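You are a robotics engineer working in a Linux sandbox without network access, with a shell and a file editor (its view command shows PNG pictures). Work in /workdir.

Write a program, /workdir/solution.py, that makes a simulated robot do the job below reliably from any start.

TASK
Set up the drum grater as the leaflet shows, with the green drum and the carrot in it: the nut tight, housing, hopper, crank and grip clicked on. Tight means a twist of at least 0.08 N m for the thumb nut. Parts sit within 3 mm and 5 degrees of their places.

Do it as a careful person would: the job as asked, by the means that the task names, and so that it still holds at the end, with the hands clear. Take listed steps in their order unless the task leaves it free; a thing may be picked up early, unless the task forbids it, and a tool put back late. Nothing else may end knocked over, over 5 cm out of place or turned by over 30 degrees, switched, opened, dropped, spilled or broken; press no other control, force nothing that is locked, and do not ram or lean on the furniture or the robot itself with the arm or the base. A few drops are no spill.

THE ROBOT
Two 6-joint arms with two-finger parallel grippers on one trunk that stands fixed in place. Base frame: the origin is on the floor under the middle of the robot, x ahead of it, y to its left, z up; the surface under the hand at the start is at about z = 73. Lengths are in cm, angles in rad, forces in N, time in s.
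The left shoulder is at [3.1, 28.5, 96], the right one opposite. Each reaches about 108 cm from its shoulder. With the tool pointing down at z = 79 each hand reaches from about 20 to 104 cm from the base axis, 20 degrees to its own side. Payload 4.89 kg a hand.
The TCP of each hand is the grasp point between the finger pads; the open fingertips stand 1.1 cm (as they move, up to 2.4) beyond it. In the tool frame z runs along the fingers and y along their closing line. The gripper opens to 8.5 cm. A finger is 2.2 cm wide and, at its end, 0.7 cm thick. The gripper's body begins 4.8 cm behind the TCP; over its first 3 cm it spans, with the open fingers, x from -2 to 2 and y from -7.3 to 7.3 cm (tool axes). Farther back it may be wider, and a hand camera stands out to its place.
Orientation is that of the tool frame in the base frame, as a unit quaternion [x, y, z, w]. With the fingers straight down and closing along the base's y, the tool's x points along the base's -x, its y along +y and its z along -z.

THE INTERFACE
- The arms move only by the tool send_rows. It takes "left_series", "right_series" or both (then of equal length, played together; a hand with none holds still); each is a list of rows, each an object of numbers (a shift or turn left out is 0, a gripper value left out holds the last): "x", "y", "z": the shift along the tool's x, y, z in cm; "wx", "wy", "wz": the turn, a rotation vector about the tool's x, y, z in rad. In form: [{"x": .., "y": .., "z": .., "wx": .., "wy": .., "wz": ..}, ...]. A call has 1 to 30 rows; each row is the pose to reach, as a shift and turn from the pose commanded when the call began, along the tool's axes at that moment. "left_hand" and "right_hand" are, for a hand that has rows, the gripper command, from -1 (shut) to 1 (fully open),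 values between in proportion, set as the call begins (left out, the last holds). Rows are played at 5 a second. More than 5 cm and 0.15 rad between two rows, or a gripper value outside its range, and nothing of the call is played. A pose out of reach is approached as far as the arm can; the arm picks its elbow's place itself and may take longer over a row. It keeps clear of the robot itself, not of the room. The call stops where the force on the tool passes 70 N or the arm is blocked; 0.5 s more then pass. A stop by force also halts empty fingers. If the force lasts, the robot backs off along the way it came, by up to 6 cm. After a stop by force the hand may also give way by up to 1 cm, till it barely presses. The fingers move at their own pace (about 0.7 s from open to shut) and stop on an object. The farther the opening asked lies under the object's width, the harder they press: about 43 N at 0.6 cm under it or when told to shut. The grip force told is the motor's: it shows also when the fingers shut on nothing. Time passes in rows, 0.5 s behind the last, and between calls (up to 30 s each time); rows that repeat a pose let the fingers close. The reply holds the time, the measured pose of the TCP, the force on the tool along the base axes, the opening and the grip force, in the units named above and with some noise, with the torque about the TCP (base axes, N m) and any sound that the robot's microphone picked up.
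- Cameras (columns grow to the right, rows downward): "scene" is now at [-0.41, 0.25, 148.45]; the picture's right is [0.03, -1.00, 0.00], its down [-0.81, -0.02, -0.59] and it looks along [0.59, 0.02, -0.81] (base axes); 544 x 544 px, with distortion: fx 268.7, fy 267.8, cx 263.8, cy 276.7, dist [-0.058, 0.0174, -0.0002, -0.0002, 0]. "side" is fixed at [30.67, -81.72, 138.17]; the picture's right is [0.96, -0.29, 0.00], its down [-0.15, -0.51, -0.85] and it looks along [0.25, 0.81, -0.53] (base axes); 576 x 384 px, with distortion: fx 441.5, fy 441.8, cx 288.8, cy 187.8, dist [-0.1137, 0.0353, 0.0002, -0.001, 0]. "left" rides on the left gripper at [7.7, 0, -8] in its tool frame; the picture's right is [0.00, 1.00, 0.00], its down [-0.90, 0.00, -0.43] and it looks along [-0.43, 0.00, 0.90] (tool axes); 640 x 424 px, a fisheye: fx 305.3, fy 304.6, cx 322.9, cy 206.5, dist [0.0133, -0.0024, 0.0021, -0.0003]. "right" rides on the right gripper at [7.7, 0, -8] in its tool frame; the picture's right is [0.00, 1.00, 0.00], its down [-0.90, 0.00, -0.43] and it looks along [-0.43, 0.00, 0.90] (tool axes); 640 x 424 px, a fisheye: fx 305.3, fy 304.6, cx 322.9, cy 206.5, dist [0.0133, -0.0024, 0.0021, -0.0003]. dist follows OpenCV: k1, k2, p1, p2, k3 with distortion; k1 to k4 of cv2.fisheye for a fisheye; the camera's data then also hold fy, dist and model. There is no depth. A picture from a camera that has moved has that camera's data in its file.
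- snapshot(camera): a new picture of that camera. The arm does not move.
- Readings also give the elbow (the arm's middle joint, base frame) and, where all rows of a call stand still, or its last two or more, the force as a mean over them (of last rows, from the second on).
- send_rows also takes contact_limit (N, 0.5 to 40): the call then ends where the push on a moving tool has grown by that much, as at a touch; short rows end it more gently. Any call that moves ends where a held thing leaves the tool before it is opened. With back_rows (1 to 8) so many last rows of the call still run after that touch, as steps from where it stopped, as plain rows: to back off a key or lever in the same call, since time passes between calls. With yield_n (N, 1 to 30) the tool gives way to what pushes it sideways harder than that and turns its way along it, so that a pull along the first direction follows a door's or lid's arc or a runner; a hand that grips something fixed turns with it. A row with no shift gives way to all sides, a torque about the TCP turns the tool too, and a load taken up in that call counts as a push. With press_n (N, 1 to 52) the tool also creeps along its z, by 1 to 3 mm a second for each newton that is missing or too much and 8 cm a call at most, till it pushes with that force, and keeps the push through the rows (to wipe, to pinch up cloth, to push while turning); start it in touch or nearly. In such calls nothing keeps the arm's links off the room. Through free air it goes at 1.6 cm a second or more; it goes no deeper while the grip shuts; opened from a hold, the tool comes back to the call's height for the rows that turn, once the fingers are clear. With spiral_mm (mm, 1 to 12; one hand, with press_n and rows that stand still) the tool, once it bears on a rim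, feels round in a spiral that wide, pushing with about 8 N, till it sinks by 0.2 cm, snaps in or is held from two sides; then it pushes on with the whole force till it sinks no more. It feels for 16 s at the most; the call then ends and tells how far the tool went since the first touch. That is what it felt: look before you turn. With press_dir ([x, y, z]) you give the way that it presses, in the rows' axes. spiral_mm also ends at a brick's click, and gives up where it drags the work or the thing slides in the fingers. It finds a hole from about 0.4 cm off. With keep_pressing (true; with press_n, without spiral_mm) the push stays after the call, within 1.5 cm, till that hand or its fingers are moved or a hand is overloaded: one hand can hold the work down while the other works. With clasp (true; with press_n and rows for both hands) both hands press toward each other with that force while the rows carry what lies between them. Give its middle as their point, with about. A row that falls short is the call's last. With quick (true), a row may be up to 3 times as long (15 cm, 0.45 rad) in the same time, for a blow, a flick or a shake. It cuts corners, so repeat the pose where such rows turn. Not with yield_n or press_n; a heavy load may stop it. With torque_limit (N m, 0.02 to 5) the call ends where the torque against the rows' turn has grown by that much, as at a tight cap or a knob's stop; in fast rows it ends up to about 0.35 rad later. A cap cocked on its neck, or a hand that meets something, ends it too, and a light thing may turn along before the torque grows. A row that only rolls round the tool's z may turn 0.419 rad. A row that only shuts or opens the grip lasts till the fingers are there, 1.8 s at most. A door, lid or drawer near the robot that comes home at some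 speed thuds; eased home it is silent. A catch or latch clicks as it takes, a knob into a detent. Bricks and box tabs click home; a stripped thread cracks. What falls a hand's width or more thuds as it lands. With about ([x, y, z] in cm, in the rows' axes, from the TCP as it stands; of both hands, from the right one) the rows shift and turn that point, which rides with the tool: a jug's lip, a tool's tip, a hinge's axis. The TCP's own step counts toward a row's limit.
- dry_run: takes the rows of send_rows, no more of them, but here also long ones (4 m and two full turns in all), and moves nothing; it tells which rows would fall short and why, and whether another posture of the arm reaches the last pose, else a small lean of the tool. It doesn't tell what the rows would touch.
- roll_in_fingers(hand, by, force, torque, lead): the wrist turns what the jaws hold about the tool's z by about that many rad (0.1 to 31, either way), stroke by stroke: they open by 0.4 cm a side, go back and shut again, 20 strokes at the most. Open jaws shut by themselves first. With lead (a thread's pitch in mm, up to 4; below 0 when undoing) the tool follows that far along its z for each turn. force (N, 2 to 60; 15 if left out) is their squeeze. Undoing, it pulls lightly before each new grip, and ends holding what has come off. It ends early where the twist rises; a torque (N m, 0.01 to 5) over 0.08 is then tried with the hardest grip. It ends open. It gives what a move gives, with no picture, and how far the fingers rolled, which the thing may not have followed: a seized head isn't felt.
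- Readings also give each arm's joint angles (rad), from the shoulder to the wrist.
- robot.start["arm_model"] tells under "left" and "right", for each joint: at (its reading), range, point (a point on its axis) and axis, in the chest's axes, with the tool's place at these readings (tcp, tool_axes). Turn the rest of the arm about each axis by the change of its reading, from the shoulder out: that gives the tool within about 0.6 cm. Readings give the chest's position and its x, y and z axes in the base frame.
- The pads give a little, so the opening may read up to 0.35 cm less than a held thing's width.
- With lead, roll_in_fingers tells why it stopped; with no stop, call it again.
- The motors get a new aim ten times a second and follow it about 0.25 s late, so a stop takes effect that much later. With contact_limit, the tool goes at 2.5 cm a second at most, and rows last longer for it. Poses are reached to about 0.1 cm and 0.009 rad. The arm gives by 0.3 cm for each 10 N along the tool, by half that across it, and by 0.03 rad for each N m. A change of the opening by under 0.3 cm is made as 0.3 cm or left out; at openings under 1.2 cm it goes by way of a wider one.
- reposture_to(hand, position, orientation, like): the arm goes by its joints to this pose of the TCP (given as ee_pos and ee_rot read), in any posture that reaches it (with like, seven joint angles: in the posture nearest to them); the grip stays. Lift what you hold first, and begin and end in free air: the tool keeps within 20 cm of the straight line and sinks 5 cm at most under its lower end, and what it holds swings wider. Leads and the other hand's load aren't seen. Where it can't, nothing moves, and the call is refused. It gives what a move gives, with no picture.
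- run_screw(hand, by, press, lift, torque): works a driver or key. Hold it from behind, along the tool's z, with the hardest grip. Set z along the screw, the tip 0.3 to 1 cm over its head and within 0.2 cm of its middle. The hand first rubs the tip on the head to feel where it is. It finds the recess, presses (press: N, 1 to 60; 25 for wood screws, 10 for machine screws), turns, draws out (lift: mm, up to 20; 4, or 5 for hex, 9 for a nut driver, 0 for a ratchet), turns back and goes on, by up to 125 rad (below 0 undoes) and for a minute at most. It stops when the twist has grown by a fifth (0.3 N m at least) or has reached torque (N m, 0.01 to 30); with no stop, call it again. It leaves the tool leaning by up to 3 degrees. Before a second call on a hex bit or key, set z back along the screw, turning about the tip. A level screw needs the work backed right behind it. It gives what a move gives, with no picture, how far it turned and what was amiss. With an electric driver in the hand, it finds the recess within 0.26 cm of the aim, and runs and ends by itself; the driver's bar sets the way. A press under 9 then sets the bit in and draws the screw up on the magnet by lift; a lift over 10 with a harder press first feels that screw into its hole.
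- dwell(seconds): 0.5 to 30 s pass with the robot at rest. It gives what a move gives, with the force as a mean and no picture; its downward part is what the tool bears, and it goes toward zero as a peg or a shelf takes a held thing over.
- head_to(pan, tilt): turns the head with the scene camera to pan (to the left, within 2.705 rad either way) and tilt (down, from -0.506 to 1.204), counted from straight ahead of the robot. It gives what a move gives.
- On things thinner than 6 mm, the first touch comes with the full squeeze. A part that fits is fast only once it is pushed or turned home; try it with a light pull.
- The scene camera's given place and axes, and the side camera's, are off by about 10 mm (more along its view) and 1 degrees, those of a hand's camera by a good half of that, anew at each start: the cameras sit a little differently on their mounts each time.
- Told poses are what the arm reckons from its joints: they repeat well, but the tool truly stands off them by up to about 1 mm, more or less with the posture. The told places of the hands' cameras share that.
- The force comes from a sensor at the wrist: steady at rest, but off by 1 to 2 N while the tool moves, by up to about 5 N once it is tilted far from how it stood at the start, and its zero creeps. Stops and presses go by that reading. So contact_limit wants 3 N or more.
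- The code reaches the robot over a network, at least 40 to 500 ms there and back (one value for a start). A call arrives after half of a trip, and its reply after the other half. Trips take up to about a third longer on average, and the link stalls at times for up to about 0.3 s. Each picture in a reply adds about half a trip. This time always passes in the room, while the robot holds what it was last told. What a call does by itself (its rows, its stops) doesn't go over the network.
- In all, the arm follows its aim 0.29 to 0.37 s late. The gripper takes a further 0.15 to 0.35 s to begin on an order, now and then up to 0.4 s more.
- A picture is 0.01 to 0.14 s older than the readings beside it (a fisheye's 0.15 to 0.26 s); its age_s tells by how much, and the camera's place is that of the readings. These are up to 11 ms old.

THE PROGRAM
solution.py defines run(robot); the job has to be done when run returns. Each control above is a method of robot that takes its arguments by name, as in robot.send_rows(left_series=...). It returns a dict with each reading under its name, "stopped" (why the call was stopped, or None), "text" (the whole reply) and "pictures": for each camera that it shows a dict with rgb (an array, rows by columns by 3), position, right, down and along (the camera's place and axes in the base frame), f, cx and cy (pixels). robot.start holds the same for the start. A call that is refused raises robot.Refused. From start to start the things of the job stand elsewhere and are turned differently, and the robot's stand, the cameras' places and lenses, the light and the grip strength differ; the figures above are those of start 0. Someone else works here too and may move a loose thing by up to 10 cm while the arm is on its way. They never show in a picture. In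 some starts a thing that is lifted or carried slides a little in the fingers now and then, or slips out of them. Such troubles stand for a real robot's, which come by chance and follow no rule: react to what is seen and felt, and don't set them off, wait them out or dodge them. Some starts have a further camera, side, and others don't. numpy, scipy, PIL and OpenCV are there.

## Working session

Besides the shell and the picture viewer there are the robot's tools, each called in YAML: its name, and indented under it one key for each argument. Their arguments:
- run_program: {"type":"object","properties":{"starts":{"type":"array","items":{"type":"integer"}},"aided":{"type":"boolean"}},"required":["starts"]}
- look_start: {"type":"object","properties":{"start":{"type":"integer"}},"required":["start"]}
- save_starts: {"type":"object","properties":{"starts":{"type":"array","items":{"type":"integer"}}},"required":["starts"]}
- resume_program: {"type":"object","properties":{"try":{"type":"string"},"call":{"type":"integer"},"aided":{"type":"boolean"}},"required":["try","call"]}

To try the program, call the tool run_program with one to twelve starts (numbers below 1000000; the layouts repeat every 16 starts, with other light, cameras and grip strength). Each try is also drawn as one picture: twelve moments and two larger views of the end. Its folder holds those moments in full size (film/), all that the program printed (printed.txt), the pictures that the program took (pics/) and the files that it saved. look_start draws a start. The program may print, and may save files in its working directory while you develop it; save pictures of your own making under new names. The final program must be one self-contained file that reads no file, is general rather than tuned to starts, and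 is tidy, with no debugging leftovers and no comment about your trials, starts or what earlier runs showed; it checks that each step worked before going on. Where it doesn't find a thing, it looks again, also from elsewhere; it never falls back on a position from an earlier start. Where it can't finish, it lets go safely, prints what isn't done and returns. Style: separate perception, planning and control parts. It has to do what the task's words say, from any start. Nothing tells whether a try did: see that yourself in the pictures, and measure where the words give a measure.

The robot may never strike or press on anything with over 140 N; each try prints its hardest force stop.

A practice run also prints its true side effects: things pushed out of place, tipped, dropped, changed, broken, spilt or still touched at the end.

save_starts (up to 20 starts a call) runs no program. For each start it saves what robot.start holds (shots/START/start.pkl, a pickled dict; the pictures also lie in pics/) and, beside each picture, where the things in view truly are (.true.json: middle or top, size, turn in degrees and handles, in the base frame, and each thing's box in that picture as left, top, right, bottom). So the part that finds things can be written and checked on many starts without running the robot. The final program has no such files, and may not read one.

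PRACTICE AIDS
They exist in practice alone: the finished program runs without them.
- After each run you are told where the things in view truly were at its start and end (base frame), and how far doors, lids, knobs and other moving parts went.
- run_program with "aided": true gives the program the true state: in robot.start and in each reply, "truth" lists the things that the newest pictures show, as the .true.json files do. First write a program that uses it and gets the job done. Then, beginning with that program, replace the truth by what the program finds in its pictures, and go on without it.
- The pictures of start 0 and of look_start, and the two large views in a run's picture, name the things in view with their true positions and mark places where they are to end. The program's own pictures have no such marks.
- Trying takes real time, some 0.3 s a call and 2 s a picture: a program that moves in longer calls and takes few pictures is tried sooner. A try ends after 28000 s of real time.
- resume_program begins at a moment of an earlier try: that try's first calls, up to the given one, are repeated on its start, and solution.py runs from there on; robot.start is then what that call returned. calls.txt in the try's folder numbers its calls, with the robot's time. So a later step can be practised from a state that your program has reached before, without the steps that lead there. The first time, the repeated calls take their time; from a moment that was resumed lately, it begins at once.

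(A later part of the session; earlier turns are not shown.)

```bash
cd /workdir; cat src/80_work.py
```

```text
class Handler:
    """Takes loose parts up and sets them down."""

    def __init__(self, body, scout):
        self.body, self.scout, self.world = body, scout, body.world
        self.grasps = {}

    def grip(self, name, hold, tool):
        """Goes in from where the hand stands back, shuts the fingers and checks that they stop at the part's width.

        On a part that sits in its seat the hand gives way as they shut, so that it leaves the stand unloaded."""
        body, hand = self.body, hold.hand
        body.line(hand, tool @ shift(0, 0, 1 - BACK_OFF))
        blocked = body.line(hand, tool, 0.5, contact_limit=8) or apart(body.tool(hand), tool)[0] > 0.4
        if not blocked and SEATS[name].begun(self.world, hold.part):
            body.rest(hand, 10, opening=0, yield_n=2)
        elif not blocked:
            body.rest(hand, 2, opening=0)
        if blocked or abs(self.world.gaps[hand] - hold.grasp.width) > 0.45:
            self.world.balked.append((hand, tool))
            self.open_and_back_off(hand, hold.opening)
            raise Setback(f'the fingers missed the {name}')

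    def take(self, name, hold, T):
        """Takes hold of a part at a pose. The pads centre it between them and set it square to them."""
        world, hand = self.world, hold.hand
        self.grip(name, hold, hold.moved_with(name, T))
        planned = inverse(hold.grasp.tool)
        off = nearest_twin(name, inverse(self.body.tool(hand)) @ T, planned) @ hold.grasp.tool
        self.scout.gripped[hand] = shift(off[0, 3], 0, off[2, 3]) @ turn(Y * rotation_vector(off)[1]) @ planned
        self.grasps[hand], self.scout.usual_fit[hand] = hold.grasp, 0.65
        world.poses.pop(name, None)
        world.held = {hand: (name, self.scout.gripped[hand]), other(hand): None}

    def pick(self, name, hold, views):
        """Goes to a loose part, sees that it is still there, lifts it and checks the hold."""
        body, world, hand = self.body, self.world, hold.hand
        body.park(other(hand))
        body.travel(hand, hold.tool @ shift(0, 0, -BACK_OFF), hold.opening)
        self.scout.confirm(name, views + [body.picture(hand)])
        self.take(name, hold, world.poses[name])
        taken_at = body.tool(hand)
        if body.line(hand, shift(-4 * hold.way) @ taken_at, 0.5, contact_limit=7):
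            if not self.has_lost(hand):
                body.line(hand, taken_at, 0.3, contact_limit=5)
                self.let_go(hand, hold.opening)
            raise Setback(f'the {name} could not be lifted')
        self.check_hold(hand, [body.picture(hand)])

    def hand_over(self, giver):
        """Passes the held part to the other hand, which takes it as its seat needs it; tells whether that is possible."""
        body, world, taker = self.body, self.world, other(giver)
        name = world.held[giver][0]
        plan = taker in SEATS[name].hands and plan_handover(world, name, giver, self.present_grasp(giver))
        if not plan:
            return False
        _, show, take = plan
        self.release_drum()
        body.park(taker)
        body.travel(giver, show.tool)
        body.travel(taker, take.tool @ shift(0, 0, -BACK_OFF), take.opening)
        self.check_hold(giver, [body.picture(giver), body.picture(taker)])
        self.take(name, take, world.where(name))
        self.open_and_back_off(giver, show.opening)
        self.check_hold(taker, [body.picture(taker), body.picture(giver)])
        return True

    def has_lost(self, hand):
        return self.world.gaps[hand] < self.grasps[hand].width - max(0.25, 0.3 * self.grasps[hand].width)

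    def check_hold(self, hand, views):
        if self.has_lost(hand):
            raise Setback(f'the {self.world.held[hand][0]} has slipped out of the fingers')
        if not self.scout.follow_held(hand, views):
            raise Setback(f'the {self.world.held[hand][0]} has slid in the fingers')

    def look_over(self, hand):
        """Finds out whether and how a hand still holds its part; tells whether that is known now."""
        self.body.rest(hand, 3)
        seen = not self.has_lost(hand) and self.scout.find_held(hand)
        if self.has_lost(hand):
            self.note_loss(hand)
        elif self.world.gaps[hand] < self.grasps[hand].width - 0.25:
            self.grasps[hand] = self.present_grasp(hand)
        return seen

    def present_grasp(self, hand):
        """The planned grasp or, if the part has slid, the one that the hand has now."""
        (name, lies), planned = self.world.held[hand], self.grasps[hand]
        if alike(name, lies, inverse(planned.tool), 0.25, 4 * DEG):
            return planned
        lies = nearest_twin(name, lies, inverse(planned.tool))
        width = min(planned.width, self.world.gaps[hand] + 0.1)
        return Grasp(inverse(lies), width, angle_between(lies[:3, 2], -Z) / DEG, planned.cost)

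    def open_and_back_off(self, hand, opening):
        self.body.rest(hand, 2, opening)
        self.body.back_off(hand, BACK_OFF)

    def let_go(self, hand, opening):
        world = self.world
        name = world.held[hand][0]
        world.poses[name], world.held[hand] = world.where(name), None
        self.open_and_back_off(hand, opening)

    def note_loss(self, hand):
        """Opens a hand that its part has slipped from, and leaves the part to be searched for."""
        name = self.world.held[hand][0]
        self.let_go(hand, self.grasps[hand].opening(1.0))
        self.scout.lose(name)

    def tool_for(self, hand, T, like):
        """The tool's pose that puts the held part at a pose, turned as nearly as can be like another."""
        name, lies = self.world.held[hand]
        return nearest_twin(name, T, like @ lies) @ inverse(lies)

    def set_down(self, hold):
        """Takes the held part to a place, lowers it until it touches, and lets it go."""
        body, hand = self.body, hold.hand
        body.travel(hand, shift(0, 0, 4) @ hold.tool)
        if self.has_lost(hand):
            raise Setback(f'the {self.world.held[hand][0]} has slipped out of the fingers')
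        self.scout.follow_held(hand, [body.picture(hand)])
        tool = self.tool_for(hand, hold.part, hold.tool)
        if not body.line(hand, shift(0, 0, 0.8) @ tool, 0.5, contact_limit=6):
            body.line(hand, shift(0, 0, -0.6) @ tool, 0.1, contact_limit=4)
        self.let_go(hand, hold.opening)

    def put_aside(self, hand):
        """Sets the held part down at a free place."""
        name = self.world.held[hand][0]
        self.body.park(other(hand))
        hold = resting_hold(Space(self.world, hand), name, self.present_grasp(hand))
        if not hold:
            raise Setback(f'there is no place to set the {name} down')
        self.set_down(hold)

    def lower(self, hand):
        """Lets the held part down where the hand is, until it touches, and lets it go."""
        self.body.line(hand, shift(0, 0, -40) @ self.body.tool(hand), 0.5, contact_limit=4)
        self.let_go(hand, self.grasps[hand].opening(1.0))

    def plan(self, name):
        """How to take a loose part and where to leave it; the left hand lets the drum go if it is needed or in the way."""
        world, plans = self.world, []
        if carry(inverse(world.stand), world.poses[name][:3, 3])[0] < -3:
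            self.release_drum()
        for T in ends_swapped(name, world.poses[name]):
            world.poses[name] = T
            plans.append((*plan_transfer(world, name), T))
        cost, take, leave, world.poses[name] = min(plans, key=lambda plan: plan[0])
        if world.steadying and cost > 9:
            self.release_drum()
            return self.plan(name)
        return take, leave

    def take_up(self, name):
        """Takes a loose part up; gives where it is to be left."""
        world = self.world
        take, leave = self.plan(name)
        planned = world.poses[name]
        views = self.scout.examine(take.hand if take else self.scout.free_hand(planned[:3, 3]), name)
        if self.scout.review(name, views) or not take or not alike(name, planned, world.poses[name], 0.4, 5 * DEG):
            take, leave = self.plan(name)
        if not take:
            raise Setback(f'there is no way to take the {name}')
        self.pick(name, take, views)
        return leave

    def fetch(self, name):
        """Gets a part into a hand, held so that it can go to its seat."""
        world = self.world
        for _ in range(5):
            leave = None if world.holder(name) else self.take_up(name)
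            hand = world.holder(name)
            if isinstance(leave, Hold):
                self.set_down(leave)
            elif leave != 'other hand' and self.seat_hold(hand) or self.hand_over(hand):
                return
            else:
                self.put_aside(hand)
        raise Setback(f'the {name} cannot be held as its seat needs it')

    def seat_hold(self, hand):
        """The hold with which a hand can bring its part to the seat, or None."""
        name = self.world.held[hand][0]
        if hand not in SEATS[name].hands:
            return None
        return seat_site(seat_space(self.world, hand, name), name, [self.present_grasp(hand)]).best()

    def retake(self, name):
        """Takes hold of a part that is partly in its seat; gives the hold."""
        world, seat = self.world, SEATS[name]
        if name == 'nut':   # the thread keeps it in line
            world.poses[name] = shift(-seat.way(world) * seat.miss(world, world.poses[name])[0]) @ seated_pose(world, name)
        for hand in seat.hands:
            hold = seat_site(Space(world, hand, [name], making_way=True), name, at=world.poses[name]).best()
            if hold:
                self.body.park(other(hand))
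                self.body.travel(hand, hold.tool @ shift(0, 0, -BACK_OFF), hold.opening)
                self.take(name, hold, world.poses[name])
                return hold
        raise Setback(f'there is no way to take the {name} in its seat')

    def leave_in_seat(self, name):
        """Lets go of a held part if it is in its seat, where it may be fast; tells whether it was."""
        hand = self.world.holder(name)
        if not hand or not SEATS[name].begun(self.world, self.world.where(name)):
            return False
        self.let_go(hand, self.grasps[hand].opening(1.0))
        return True

    def release_drum(self):
        if self.world.steadying:
            self.world.steadying = False
            self.open_and_back_off('left', 7.5)

    def steady_drum(self, name):
        """Holds the drum in the housing by its flange, and pushes it home, for a part that goes on at its other end."""
        if not self.world.steadying:
            self.scout.measure_base(name, self.scout.look_at_seat('bush'))
            true_up(self.world)
            hold = steadying_hold(self.world)
            if not hold:
                raise Setback('there is no way to steady the drum')
            self.body.park('right')
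            self.body.travel('left', hold.tool @ shift(0, 0, -BACK_OFF), hold.opening)
            self.grip('drum', hold, hold.tool)
            self.world.steadying = True
        self.body.lean('left', SEATS['drum'].way(self.world))


THREAD_PITCH = 0.125
FREE_RUN = 26.0   # how far in rad a nut that has just caught can be spun on without meeting the crank
TIGHT = 0.2       # the twist in N m to which it is done up


class Screwing:
    """The strokes of a hand that holds the nut at the shaft.

    A slanting hand has to swing wide: it goes slowly to stay on its arc, and its force sensor's zero drifts on the way."""

    def __init__(self, body, hold):
        world, seat = body.world, SEATS['nut']
        self.body, self.hand, self.opening, self.slanting = body, hold.hand, hold.opening, hold.grasp.tilt > 5
        self.pace = 0.06 if self.slanting else 0.14
        self.axis, self.centre, self.nominal = seat.way(world), seat.home(world)[:3, 3], body.tool(hold.hand)
        tight = shift(self.axis * (seat.miss(world, world.where('nut'))[0] + 0.2)) @ self.nominal
        self.first, self.last = free_turn(Space(world, self.hand), tight, self.axis, self.centre, self.opening)

    @property
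    def angle(self):
        middle = (self.first + self.last) / 2
        return middle + rotation_vector(self.body.tool(self.hand) @ inverse(turn(self.axis * middle) @ self.nominal)) @ self.axis

    def swing_to(self, goal, step, **options):
        """Turns the hand to an angle, going forward with the thread; gives the reason if it was stopped."""
        begun = self.angle
        angles = np.linspace(begun, goal, 2 + int(abs(goal - begun) / step))[1:]
        depths = ((self.body.tool(self.hand) - self.nominal)[:3, 3] @ self.axis
                  + THREAD_PITCH / (2 * np.pi) * np.maximum(angles - begun, 0))
        return self.body.play(self.hand, [shift(self.axis * d) @ turn(self.axis * a, self.centre) @ self.nominal
                                          for a, d in zip(angles, depths)], **options)

    def catch(self):
        """Presses the nut on the thread while turning it; tells whether it then holds against a light pull."""
        body, hand = self.body, self.hand
        for _ in range(2):
            self.swing_to(max(self.first, self.last - 4.0), 0.14)
            misread = np.clip(-body.wrench(hand)[0] @ self.axis, 0, 3)
            self.swing_to(self.last, self.pace, **body.pressing(hand, self.axis, 5 + misread))
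            if body.holds_together(self.axis):
                return True
            body.lean('left', -self.axis)
            body.touch(hand, self.axis, 1.0)
        return False

    def new_grip(self):
        self.body.rest(self.hand, 1, self.opening)
        self.swing_to(self.first, 0.4, quick=True)
        self.body.rest(self.hand, 3, 0)
        self.body.zero(self.hand)

    def twist(self):
        """The steady twist against turning on."""
        self.body.rest(self.hand, 4)
        return -self.body.twist(self.hand, self.axis, self.centre)

    def was_tight(self, twist):
        """Opens the fingers; tells whether a tight twist goes away with that, which a drift of the sensor would not."""
        self.body.rest(self.hand, 1, self.opening)
        return twist - self.twist() > 0.7 * TIGHT

    def snug(self):
        """Turns on in small steps; tells whether the twist rose to a tight one."""
        for _ in range(8):
            self.swing_to(self.angle + 0.04, 0.02)
            twist = self.twist()
            if twist > TIGHT:
                if self.was_tight(twist):
                    return True
                self.body.zero(self.hand)
                self.body.rest(self.hand, 3, 0)
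        return False

    def tighten(self, free_run, has_lost):
        """Turns the nut on, quickly while it is sure to run free; tells whether it came to take a tight twist."""
        turned = 0.0
        while turned < 2.5 * FREE_RUN:
            if self.angle > self.last - 0.15:
                if self.slanting and turned > free_run and self.was_tight(self.twist()):
                    return True
                self.new_grip()
                if has_lost(self.hand):
                    return False
            begun = self.angle
            if turned + self.last - begun < free_run and not self.slanting:
                stopped = self.swing_to(self.last, 0.4, quick=True, torque_limit=1.5 * TIGHT)
            else:
                stopped = self.swing_to(self.last, self.pace, torque_limit=3.5 * TIGHT if self.slanting else TIGHT)
            if stopped and self.snug():
                return True
            turned += max(self.angle - begun, 0.5) + 8 * bool(stopped)
        return False


class Fitter:
    """Puts parts in their seats."""

    def __init__(self, body, scout, handler):
        self.body, self.scout, self.handler, self.world = body, scout, handler, body.world

    def short_of(self, name):
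        """How far the held part still is from where it is to be let go."""
        return SEATS[name].miss(self.world, self.world.where(name))[0] - SEATS[name].drop

    def line_up(self, hand, name):
        """Brings the held part before its seat, measuring both; gives the hold at the seat."""
        body, world, scout, handler, seat = self.body, self.world, self.scout, self.handler, SEATS[name]
        hold = handler.seat_hold(hand)
        if not hold:
            raise Setback(f'the {name} cannot reach its seat as it is held')

        def before_seat(distance):
            return shift(-seat.way(world) * (seat.lead + distance)) @ handler.tool_for(hand, seat.release(world), hold.tool)

        body.park(other(hand))
        room = Space(world, hand).clearance(world.arms[hand].solve([before_seat(STANDOFF + d) for d in (3, 2, 1)]),
                                            world.gaps[hand], world.held[hand])
        body.travel(hand, before_seat(STANDOFF + 3 - np.append(room > 0.5, True).argmax()))
        views = [body.picture(hand)]
        handler.check_hold(hand, views)
        scout.measure_base(name, views)
        body.line(hand, before_seat(STANDOFF), 1.5)
        now = [body.picture(hand)]
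        if name == 'drum':
            mouth = carry(world.poses['housing'], -5.0 * X)
            now += filter(None, [scout.look('right', mouth, 22, np.arctan2(world.stand[1, 1], world.stand[0, 1]) + 0.5, 55 * DEG)])
        handler.check_hold(hand, now)
        scout.measure_base(name, views + now)
        body.park(other(hand))
        body.line(hand, before_seat(0.3), 1.0)
        return hold

    def advance(self, hand, name, beyond):
        """Moves the held part toward a little beyond its place, until it touches."""
        seat, body = SEATS[name], self.body
        distance = self.short_of(name) + beyond
        for stretch, pace in ((distance - 2.5, 0.35), (min(distance, 2.5), 0.12)):
            if stretch > 0 and body.line(hand, shift(seat.way(self.world) * stretch) @ body.tool(hand), pace, contact_limit=5):
                return

    def wiggle(self, hand, way, radius):
        """Pushes lightly while giving way sideways, going round a small circle and rocking about the way."""
        body = self.body
        middle, across = body.eased(hand, way), axes(way, Z + 0.1 * X)[:, :2]
        centre = self.world.where(self.world.held[hand][0])[:3, 3]
        poses = [shift(radius * across @ [np.cos(a), np.sin(a)]) @ turn(way * 0.25 * radius * np.sin(2 * a), centre) @ middle
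                 for a in np.linspace(0, 2 * np.pi, 10)]
        body.play(hand, poses + [middle] * 4, **body.pressing(hand, way, 6))

    def slide_in(self, hand, name):
        """Slides the held part into its seat, feeling round where it is held up; tells whether it got there."""
        seat, way = SEATS[name], SEATS[name].way(self.world)
        slack = 0.2 if name == 'bowl' else 0.35
        beyond = 0 if seat.drop else -0.15 if name == 'drum' else 0.3
        self.advance(hand, name, beyond)
        radii = [0, 0.08, 0.15]
        while radii and self.short_of(name) > slack and not seat.drop and not self.handler.has_lost(hand):
            before, radius = self.short_of(name), radii.pop(0)
            if not radius:
                self.body.lean(hand, way, 6.5)
            elif before > seat.lead - 0.5:
                self.body.press(hand, way, 6, 3, spiral_mm=4)
                radii = []
            else:
                self.wiggle(hand, way, radius)
            if slack < self.short_of(name) < before - 0.4:
                self.advance(hand, name, beyond)
                radii = [0, 0.08, 0.15]
        return self.short_of(name) < slack + 0.25 and not self.handler.has_lost(hand)

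    def push_harder(self, hand, name, most):
        """Pushes harder and harder until a part clicks; tells whether it did."""
        body, way = self.body, SEATS[name].way(self.world)
        if name == 'crank':
            return self.clasp_crank(way, most)
        for force in np.arange(18, most + 4, 4.5):
            if not body.clicked:
                body.press(hand, way, force, 4)
        body.press(hand, way, 1.5, 4)
        return body.clicked

    def clasp_crank(self, way, most):
        """Pushes the crank against the left hand, in small steps so that the stand never takes much of the push."""
        body, pushes = self.body, [0.0]
        while not body.clicked and pushes[-1] < most and (len(pushes) < 6 or pushes[-1] > pushes[-4] + 1.5):
            pushes.append(body.clasp(way, max(0, pushes[-1]) + 5))
        push = pushes[-1]
        for _ in range(12):
            if push > 2:
                push = body.clasp(way, max(0.5, push - 7))
        return body.clicked

    def before_push(self, name):
        """Takes a hand before a part that sits in its seat, for one of pushes_on; gives the hold and the tool's pose for it."""
        body, world = self.body, self.world
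        true_up(world)
        hold = push_hold(world, name)
        if not hold:
            raise Setback(f'there is no way to push the {name} home')
        body.park(other(hold.hand))
        body.travel(hold.hand, hold.tool @ shift(0, 0, -BACK_OFF), hold.opening)
        self.scout.measure_base(name, [body.picture(hold.hand)])
        return hold, hold.moved_with(name, seated_pose(world, name))

    def brace_drum(self):
        """Changes the left hand's hold on the drum's flange for a touch on its end."""
        body, way = self.body, SEATS['drum'].way(self.world)
        body.rest('left', 2, 7.5)
        pads = carry(body.tool('left'), gripper_corners(5.0)[:16])
        overlap = ((pads - SEATS['drum'].home(self.world)[:3, 3]) @ way).max()
        body.line('left', shift(-way * (overlap + 0.4)) @ body.tool('left'), 1.0)
        body.rest('left', 3, 5.0)
        body.touch('left', way, 0.8)

    def press_home(self, name):
        """Pushes with the ends of the fingers on a part that sits in its seat; tells whether it clicked."""
        body, backed = self.body, name == 'crank'
        hold, tool = self.before_push(name)
        if backed:
            self.brace_drum()
        body.line(hold.hand, tool @ shift(0, 0, -2), 1.5)
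        body.line(hold.hand, tool, 0.3, contact_limit=5)
        body.tare(hold.hand)
        clicked = body.touch(hold.hand, SEATS[name].way(self.world), 1.0) and self.push_harder(hold.hand, name, 36)
        body.back_off(hold.hand, BACK_OFF)
        self.handler.release_drum()
        return clicked

    def squeeze_grip(self):
        """Squeezes grip and crank together in one hand, which leaves the stand unloaded; tells whether the grip clicked."""
        self.handler.release_drum()
        hold, tool = self.before_push('grip')
        self.handler.grip('grip', hold, tool)
        self.body.rest(hold.hand, 2)
        self.handler.open_and_back_off(hold.hand, hold.opening)
        return self.body.clicked

    def square_up(self, hold):
        """Takes the nut on the thread anew if the hand is askew to it and need not be; gives the new strokes, or None."""
        body, world, hand = self.body, self.world, hold.hand
        if angle_between(body.tool(hand)[:3, 2], SEATS['nut'].way(world)) < 1.5 * DEG:
            return None
        best = seat_site(seat_space(world, hand, 'nut'), 'nut').best()
        if not best or best.grasp.tilt > 5:
            return None
        self.handler.let_go(hand, hold.opening)
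        hold = self.handler.retake('nut')
        body.tare(hand)
        return Screwing(body, hold)

    def screw_on(self, hold, begun):
        """Screws the held nut on, which may be on the thread already; tells whether it got tight."""
        screwing = Screwing(self.body, hold)
        if not begun:
            if screwing.slanting:
                screwing.swing_to(screwing.last, 0.14)
                self.body.tare(hold.hand)
            self.advance(hold.hand, 'nut', -0.5)
            if not screwing.catch():
                self.withdraw(hold.hand, 'nut')
                raise Setback('the nut did not catch the thread')
            screwing = self.square_up(hold) or screwing
        return screwing.tighten(0 if begun else FREE_RUN - 4, self.handler.has_lost)

    def centre_carrot(self):
        """Slides the carrot along the drum with one fingertip, until it stands in the middle of the chute."""
        body, world = self.body, self.world
        for _ in range(3):
            astray = carrot_offset(world)[0]
            hold = abs(astray) > 0.1 and fingertip_hold(world)
            if not hold:
                return
            body.park(other(hold.hand))
            body.travel(hold.hand, shift(0, 0, 6) @ hold.tool, hold.opening)
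            if not body.line(hold.hand, shift(0, 0, 0.8) @ hold.tool, 0.5, contact_limit=4):
                body.tare(hold.hand)
                if body.touch(hold.hand, -Z, 1.3) and (body.tool(hold.hand) - hold.tool)[2, 3] < 0.4:
                    body.lean(hold.hand, -Z, 3.5)
                    body.line(hold.hand, shift(-1.15 * astray * world.poses['housing'][:3, 0]) @ body.tool(hold.hand), 0.04)
            for rise, pace in ((0.6, 0.1), (6, 1.0)):
                body.line(hold.hand, shift(0, 0, rise) @ body.tool(hold.hand), pace)
            self.scout.measure_in_seat('carrot', self.scout.look_at_seat('carrot'))

    def refit_housing(self):
        """Presses the housing on again after its clip has come undone."""
        self.handler.release_drum()
        self.body.popped = self.body.undone = False
        clicked = self.press_home('hopper' if 'hopper' in self.world.fitted else 'housing')
        if not clicked and self.scout.standing_proud('housing', self.scout.look_at_seat('housing')):
            self.body.popped = True
            raise Setback('the housing has come undone')

    def withdraw(self, hand, name):
        seat = SEATS[name]
        distance = seat.lead + STANDOFF - self.short_of(name)
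        if distance > 0:
            self.body.line(hand, shift(-seat.way(self.world) * distance) @ self.body.tool(hand), 0.4, contact_limit=12)

    def take_to_seat(self, name):
        """Gets a part before its seat, or takes it where it is in there already; gives the hold and which of these it was."""
        world, handler, seat = self.world, self.handler, SEATS[name]
        if not seat.backed:
            handler.release_drum()
        if not world.holder(name) and name not in world.poses:
            self.scout.hunt(name)
        true_up(world)
        begun = not world.holder(name) and seat.begun(world, world.poses[name])
        if not begun:
            handler.fetch(name)
        if seat.backed:
            handler.steady_drum(name)
        hold = handler.retake(name) if begun else self.line_up(world.holder(name), name)
        self.body.tare(hold.hand)
        return hold, begun

    def put_in(self, name):
        """Brings a part home and lets it go; tells whether it was felt or heard to become fast, if it has to."""
        world, seat = self.world, SEATS[name]
        hold, begun = self.take_to_seat(name)
        if name == 'nut':
            fast = self.screw_on(hold, begun)
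        elif self.slide_in(hold.hand, name):
            fast = not seat.clicks or name != 'grip' and self.push_harder(hold.hand, name, 30)
        else:
            self.withdraw(hold.hand, name)
            raise Setback(f'the {name} did not go into its seat')
        if name == 'drum':
            world.poses[name], world.held[hold.hand], world.steadying = world.where(name), None, True
        else:
            self.handler.let_go(hold.hand, hold.opening)
        if seat.clicks or seat.drop:
            world.poses[name] = seated_pose(world, name)
        if seat.clicks and not fast:
            fast = self.squeeze_grip() if name == 'grip' else self.press_home(name)
        return fast

    def fit(self, name):
        """One attempt at one of the leaflet's steps."""
        world, scout, seat = self.world, self.scout, SEATS[name]
        fast = self.put_in(name)
        if name == 'housing':
            self.body.popped = self.body.undone
        views = scout.look_at_seat(name)
        if not scout.seated(name, views) or not fast and (not seat.clicks or scout.standing_proud(name, views)):
            raise Setback(f'the {name} is not home')
        world.fitted.append(name)
        if name == 'carrot':
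            self.centre_carrot()
```

```bash
cd /workdir; cat src/70_survey.py
```

```text
PLAY = {   # how far a fitted part may be off its seat: along its axes, and about them
    'housing': (0.05, 0.004),
    'drum': ((0.06, 0.06, 0.04), (0.01, 0.01, 0.1)),
    'crank': ((0.04, 0.04, 0.08), (0.008, 0.008, 0.2)),
}
# By how much a view may differ from the wished one, the mildest change first: heading, slant, distance and roll.
VIEW_CHANGES = sorted(
    itertools.product((0, 12, -12, 25, -25, 45, -45, 70, -70), (0, 8, -8, 16, 26), (0, 3, 7, 12), (0, 40, -40, 90, -90)),
    key=lambda change: abs(change[0]) / 25 + abs(change[1]) / 10 + change[2] / 4 + abs(change[3]) / 50)


class Scout:
    """Moves the cameras and tells the world what they find."""

    def __init__(self, body):
        self.body, self.world = body, body.world
        self.views = []
        self.last_seen = {}   # by name, near which point a part got lost
        self.unconfirmed = {}   # by name, where a search has found a part that has not yet been seen from nearby
        self.refuted = {name: [] for name in SEATS}
        self.vain_searches = dict.fromkeys(SEATS, 0)
        self.sides = {name: itertools.cycle((0, 30 * DEG, -30 * DEG)) for name in SEATS}   # whence to examine a part next
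        self.gripped = {}   # by hand, how its part lay in the fingers when they shut or when it last slid
        self.usual_fit = {}   # by hand, how good a fit its own camera gives of that

    def look(self, hand, point, distance, heading, slant):
        """A picture of a point from about this side and this far, or None if the camera cannot get there."""
        world = self.world
        tools = np.array([camera_at(point, slanted(heading + h * DEG, slant + s * DEG), distance + d, r * DEG)
                          for h, s, d, r in VIEW_CHANGES])
        q = world.arms[hand].solve(tools)
        space = Space(world, hand)
        tries = 0
        for i in np.nonzero(strain(q) < 0.9)[0][:250]:
            if tries < 4 and space.clearance(q[i], world.gaps[hand], world.held[hand])[0] > 1.5:
                tries += 1
                try:
                    self.body.travel(hand, tools[i])
                except Setback as setback:
                    if str(setback) != 'no free path':
                        raise
                    continue
                return self.body.picture(hand)
        return None

    def heading_from(self, hand, point):
        arm = self.world.arms[hand]
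        x, y, _ = point - arm.base * arm.mirror
        return np.arctan2(y, x)

    def find_stand(self):
        """Finds the stand from afar."""
        body, world = self.body, self.world
        for hand in HANDS:
            body.park(hand)
        views = []
        for x, y in ((62, 10), (75, 22), (50, 25), (68, -5)):
            for hand, side in zip(HANDS, (1, -1)):
                point = np.array([x, y * side, world.level])
                views += filter(None, [self.look(hand, point, 40, -0.8 * side, 28 * DEG)])
            fit, T = locate_stand(views, world.level)
            if fit > (0.65 if len(views) <= 2 else SURE):
                break
        else:
            raise Setback('the stand is not to be seen')
        world.board = world.poses['stand'] = T
        for view in views:
            view.balance(board_points(world.board))
        self.views = views

    def survey(self):
        """Pictures of the whole work place, and close ones of the stand, which set the cameras' mounts right."""
        body, world = self.body, self.world
        for name, (_, along) in BYSTANDERS.items():
            world.poses['unexplored:' + name] = world.stand @ shift(along, 32, -BOARD_THICK)
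        ahead = np.arctan2(world.stand[1, 1], world.stand[0, 1])
        close = []
        for hand, side in zip(HANDS, (-1, 1)):
            body.park(other(hand))
            for x, y in ((31, -13), (31, 10), (10, 12), (10, -14)):
                point = carry(world.stand, np.array([x * side - 2.0, y, 0]))
                heading = (ahead + self.heading_from(hand, point)) / 2
                self.views += filter(None, [self.look(hand, point, 27, heading, 20 * DEG)])
            point = carry(world.stand, np.array([-3.0, 0, 3]))
            for around, slant, distance in ((-45, 35, 20), (15, 12, 21), (75, 42, 19)):
                close += filter(None, [self.look(hand, point, distance, ahead + side * around * DEG, slant * DEG)])
        self.views += close
        stand = refine(SHAPES['stand'], world.stand, self.views[:2] + close, ROUGH, UPRIGHT, calibrate=True)
        world.board = world.poses['stand'] = refine(SHAPES['stand'], stand, self.views, FINE, UPRIGHT, calibrate=True)
        world.level = world.board[2, 3]

    def find_bystander(self, name):
        """Finds the leaflet or the pot. Till then the arms keep out of its whole side of the table."""
        world, zone = self.world, self.world.poses['unexplored:' + name]
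        fit, T = locate_bystander(name, zone, self.views)
        if fit < LIKELY:
            point = carry(zone, np.array([0, -12.0, 5]))
            hand = self.free_hand(point)
            views = [self.look(hand, point, 40, self.heading_from(hand, point) + side * 20 * DEG, 50 * DEG) for side in (-1, 1)]
            fit, T = locate_bystander(name, zone, list(filter(None, views)) + self.views)
        if fit > LIKELY - 0.1:
            del world.poses['unexplored:' + name]
            world.poses[name] = T

    def take_stock(self):
        """Finds the things behind the board and all loose parts."""
        world = self.world
        for name in BYSTANDERS:
            self.find_bystander(name)
        for name in LOOSE_PARTS:
            fit, T = locate(world, name, self.views, work_spots(world))
            if fit > LIKELY:
                world.poses[name] = T
                if name in RESTING_ON:
                    world.poses[name.split()[-1] + ' rack:' + name] = rack_under(world, name)

    def lose(self, name):
        """Notes that a part is not where it was thought to be."""
        T = self.world.poses.pop(name)
        if name in self.unconfirmed:
            self.refuted[name].append(self.unconfirmed.pop(name))
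        else:
            self.last_seen[name] = carry(T, SHAPES[name].centre)

    def hunt(self, name):
        """Searches for a part in new pictures: near where it was last, then everywhere."""
        world, seat, vain = self.world, SEATS[name], self.vain_searches[name]
        if vain > 2:
            raise Setback(f'the {name} is lost')
        rounds = [[carry(world.board, np.array([x, y, 0.0])) for x in xs for y in ys]
                  for xs, ys in (((-33, -12, 8, 29), (-13, 11)), ((-45, -22, -2, 18, 38), (-20, 16)))]
        if name in self.last_seen:
            rounds.insert(0, [self.last_seen[name] + np.array([x, y, 0]) for x, y in ((-5, 6), (-5, -6), (6, 0))])
        near_seat = np.linalg.norm(self.last_seen.get(name, np.inf) - seat.home(world)[:3, 3]) < 12
        in_seat = [shift(-seat.way(world) * d) @ seat.home(world) for d in np.linspace(0, seat.lead + seat.drop, 4)]
        if near_seat:
            views = self.look_at_seat(name, 20 * DEG)
            self.measure_base(name, views)
            fit, T = settle(name, in_seat, views, world.blockers(name))[0]
            if fit > LIKELY and seat.begun(world, T):
                world.poses[name] = T
                return
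        for n, points in enumerate(rounds):
            views = []
            for point in points:
                hand = self.free_hand(point)
                point = np.array([*point[:2], world.level])
                heading = self.heading_from(hand, point) + 0.5 * (n % 2) - 0.5 * vain
                views += filter(None, [self.look(hand, point, 27, heading, (15 + 10 * vain) * DEG)])
            fit, T = locate(world, name, views, work_spots(world, points, 20), guesses=in_seat, refuted=self.refuted[name])
            if fit > SURE or fit > LIKELY and (n or vain):
                world.poses[name] = T
                if not seat.begun(world, T):
                    self.unconfirmed[name] = T
                return
        self.vain_searches[name], self.refuted[name] = vain + 1, []
        raise Setback(f'the {name} is not to be seen')

    def free_hand(self, point):
        """The free hand nearest to a point; the other one makes way."""
        hand = min((h for h in HANDS if not self.world.busy(h)), key=lambda h: point[1] * self.world.arms[h].mirror[1])
        self.body.park(other(hand))
        return hand

    def examine(self, hand, name):
        """Measures a loose part from nearby, each time from other sides; gives the pictures."""
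        world, shape = self.world, SHAPES[name]
        T = world.poses[name]
        middle = carry(T, shape.centre)
        heading = self.heading_from(hand, middle) + next(self.sides[name])
        self.body.park(other(hand))
        views = [self.look(hand, middle, 15 + 0.6 * shape.radius, heading + side * 50 * DEG, 32 * DEG) for side in (-1, 1)]
        views = [view for view in views if view]
        if not views:
            raise Setback(f'no camera gets near the {name}')
        fit, found = locate(world, name, views, [middle[:2]], 3.0, [T, T @ turn(X * np.pi, shape.centre)])
        if fit < LIKELY:
            self.lose(name)
            raise Setback(f'the {name} was moved')
        self.unconfirmed.pop(name, None)
        found = min(ends_swapped(name, found), key=lambda P: angle_between(P[:3, 2], T[:3, 2]))
        world.poses[name] = measure_lying(world, name, found, views)
        return views

    def review(self, name, views):
        """Looks whether the loose parts round one of them are still in their places; tells whether any was moved."""
        world, moved = self.world, False
        for neighbour in LOOSE_PARTS:
            T = world.poses.get(neighbour)
            if T is None or neighbour == name or neighbour in world.fitted or apart(T, world.poses[name])[0] > 20:
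                continue
            centre = SHAPES[neighbour].centre
            if best_views(views, carry(T, centre), 1) and settle(neighbour, [T], views, world.blockers(neighbour))[0][0] < 0.25:
                fit, found = locate(world, neighbour, views, work_spots(world, [T[:3, 3]], 14))
                if fit > SURE and len(best_views(views, carry(found, centre), 2)) == 2:
                    world.poses[neighbour], moved = found, True
        return moved

    def confirm(self, name, views):
        """Checks by the last of some views that a loose part is still in its place, and measures it by all."""
        world, shape = self.world, SHAPES[name]
        T = world.poses[name]
        blockers = in_the_way(world.blockers(name), views, carry(T, shape.centre), shape.radius)
        seen = refine(shape, T, views[-1:], FINE, stiffness(0.1, 0.02), blockers)
        if quality(shape, seen, views[-1:], blockers) < 0.3 or not alike(name, T, seen, 0.35, 8 * DEG):
            raise Setback(f'the {name} was moved')
        world.poses[name] = measure_lying(world, name, T, views)

    def fit_held(self, hand, views, start, shifts, turns):
        """(quality, pose) of a held part near a pose, within spreads across, along the closing line, and along the sight."""
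        world = self.world
        name, tool = world.held[hand][0], self.body.tool(hand)
        blockers = in_the_way(world.blockers(name), views, tool[:3, 3], SHAPES[name].radius)
        if len(views) > 1:
            blockers.append((gripper_shape(round(world.gaps[hand], 1)), tool))
        pads = carry(tool, Z * 1.5)
        prior = stiffness(shifts, turns, axes(pads - views[0].camera[:3, 3], tool[:3, 0]))
        T = refine(SHAPES[name], start, views, COARSE, prior, blockers, pivot=carry(inverse(start), pads))
        return quality(SHAPES[name], T, views, blockers), T

    def fit_unslid(self, hand, views):
        return self.fit_held(hand, views, self.body.tool(hand) @ self.gripped[hand],
                             (0.08, 0.05, 0.025 * len(views)), (0.008, 0.015, 0.012))

    def fit_slid(self, hand, views):
        tool, name = self.body.tool(hand), self.world.held[hand][0]
        guesses = [tool @ self.gripped[hand]] + slid_candidates(name, tool, self.gripped[hand], self.world.gaps[hand], views)
        return max((self.fit_held(hand, views, T, (0.4, 0.1, 0.4), (0.05, 0.3, 0.05)) for T in guesses), key=lambda r: r[0])

    def follow_held(self, hand, views):
        """Measures how the part lies in the fingers; tells whether that is still about as it was."""
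        name, tool = self.world.held[hand][0], self.body.tool(hand)
        expected = tool @ self.gripped[hand]
        fit, T = self.fit_unslid(hand, views)
        if fit < self.usual_fit[hand] - 0.1 or not alike(name, expected, T, 0.2, 3 * DEG):
            best = self.fit_slid(hand, views)
            fit, T = best if best[0] > fit + 0.08 else (fit, T)
        self.world.held[hand] = name, inverse(tool) @ T
        return fit > 0.3 and alike(name, expected, T, 0.45, 6 * DEG)

    def find_held(self, hand):
        """Finds out with both hands' cameras how a part lies in the fingers; tells whether it was seen there."""
        body, world = self.body, self.world
        name = world.held[hand][0]
        body.park(other(hand))
        tools = showing_poses(world, hand)
        q = world.arms[hand].solve(tools)
        body.travel(hand, tools[np.nanargmin(strain(q) + 0.2 * np.abs(q - world.joints[hand]).sum(axis=1))], margin=2.4)
        middle = carry(world.where(name), SHAPES[name].centre)
        views = list(filter(None, [self.look(other(hand), middle, 16 + SHAPES[name].radius, FACING[other(hand)], 65 * DEG)]))
        views.insert(0, body.picture(hand))
        unslid, slid = self.fit_unslid(hand, views), self.fit_slid(hand, views)
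        fit, T = slid if slid[0] > unslid[0] + 0.03 else unslid
        self.gripped[hand] = inverse(body.tool(hand)) @ T
        self.usual_fit[hand] = self.fit_unslid(hand, views[:1])[0]
        world.held[hand] = name, self.gripped[hand]
        return fit > LIKELY

    def measure_stand(self, views):
        """Measures the stand anew, which a push may have shifted; gives the quality of the fit."""
        world = self.world
        shape = SHAPES['stand with housing' if 'housing' in world.fitted else 'stand']
        blockers = in_the_way(world.blockers('stand', 'housing') if 'housing' in world.fitted else world.blockers('stand'),
                              views, carry(world.stand, shape.centre), shape.radius)
        T = refine(shape, world.stand, views, COARSE, stiffness((0.15, 0.15, 0.08), (0.001, 0.001, 0.008)), blockers)
        fit = quality(shape, T, views, blockers)
        if fit < LIKELY + 0.05 and not any(world.held.values()):
            found = relocate_stand(world, shape, views, [] if len(world.fitted) > 1 else blockers)
            fit, T = found if found[0] > max(LIKELY, fit + 0.1) else (fit, T)
        world.move('stand', T)
        return fit

    def check_stand(self):
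        """Looks whether the stand is still in its place."""
        point = carry(self.world.stand, np.array([-3.0, 0, 3]))
        hand = self.free_hand(point)
        views = [self.look(hand, point, 28, self.heading_from(hand, point) + side * 30 * DEG, 35 * DEG) for side in (-1, 1)]
        if any(views):
            self.measure_stand([view for view in views if view])

    def measure_fitted(self, name, views, shifts, turns, shortfalls=(0,)):
        """Measures a part that lies within some spreads of its seat, however rolled; gives the quality of the fit."""
        world, shape = self.world, SHAPES[name]
        T, expected, way = world.poses[name], seated_pose(world, name), SEATS[name].way(world)
        blockers = in_the_way(world.blockers(name), views, carry(T, shape.centre), shape.radius)
        fits = [refine(shape, shift(-short * way) @ T, views, COARSE, stiffness(shifts, turns, T[:3, :3]), blockers, expected,
                       pivot=shape.centre * Z) for short in shortfalls]
        fit, T = max(((quality(shape, T, views, blockers) - 0.1 * short, T) for T, short in zip(fits, shortfalls)), key=lambda r: r[0])
        if fit > 0.2:
            world.move(name, T)
        return fit

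    def measure_base(self, name, views):
        """Measures the parts that lead from the stand to a part's seat."""
        base = SEATS[name].base
        if base == 'stand':
            self.measure_stand(views)
        else:
            self.measure_base(base, views)
            self.measure_fitted(base, views, *PLAY[base])

    def look_at_seat(self, name, aside=0.0):
        """Pictures that show how far a part is in its seat."""
        world = self.world
        home = SEATS[name].home(world)
        middle = carry(home, Z * 6.0 if name == 'drum' else SHAPES[name].centre)
        ahead = np.arctan2(world.stand[1, 1], world.stand[0, 1]) + aside
        hand = 'left' if name == 'bowl' else 'right'
        self.body.park(other(hand))
        sides = ((0, 0), (90, 6)) if name == 'carrot' else ((-10, 45), (-70, 45)) if name == 'bowl' else ((10, 55), (70, 55))
        views = [self.look(hand, middle, 17, ahead + around * DEG, slant * DEG) for around, slant in sides]
        return [view for view in views if view]

    def measure_in_seat(self, name, views):
        """Measures a part that lies in its seat or a little short of it; gives the quality of the fit."""
        self.measure_base(name, views)
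        fit = self.measure_fitted(name, views, 0.3, (0.05, 0.05, 0.1), (0, 0.4, 0.8))
        return 1.5 * fit if name == 'drum' else fit   # the housing hides most of the drum

    def standing_proud(self, name, views):
        """Whether the views show a part short of its seat by the way that it goes as it clicks."""
        return self.measure_in_seat(name, views) < 0.3 or SEATS[name].miss(self.world, self.world.poses[name])[0] > 0.12

    def seated(self, name, views):
        """Whether the views show a part in its seat."""
        world = self.world
        fit = self.measure_in_seat(name, views)
        short, aside, tilt = SEATS[name].miss(world, world.poses[name])
        if fit < 0.2:
            self.lose(name)
        return fit > 0.3 and np.hypot(short, aside) < SEATS[name].play and tilt < 0.3 * SEATS[name].play
```

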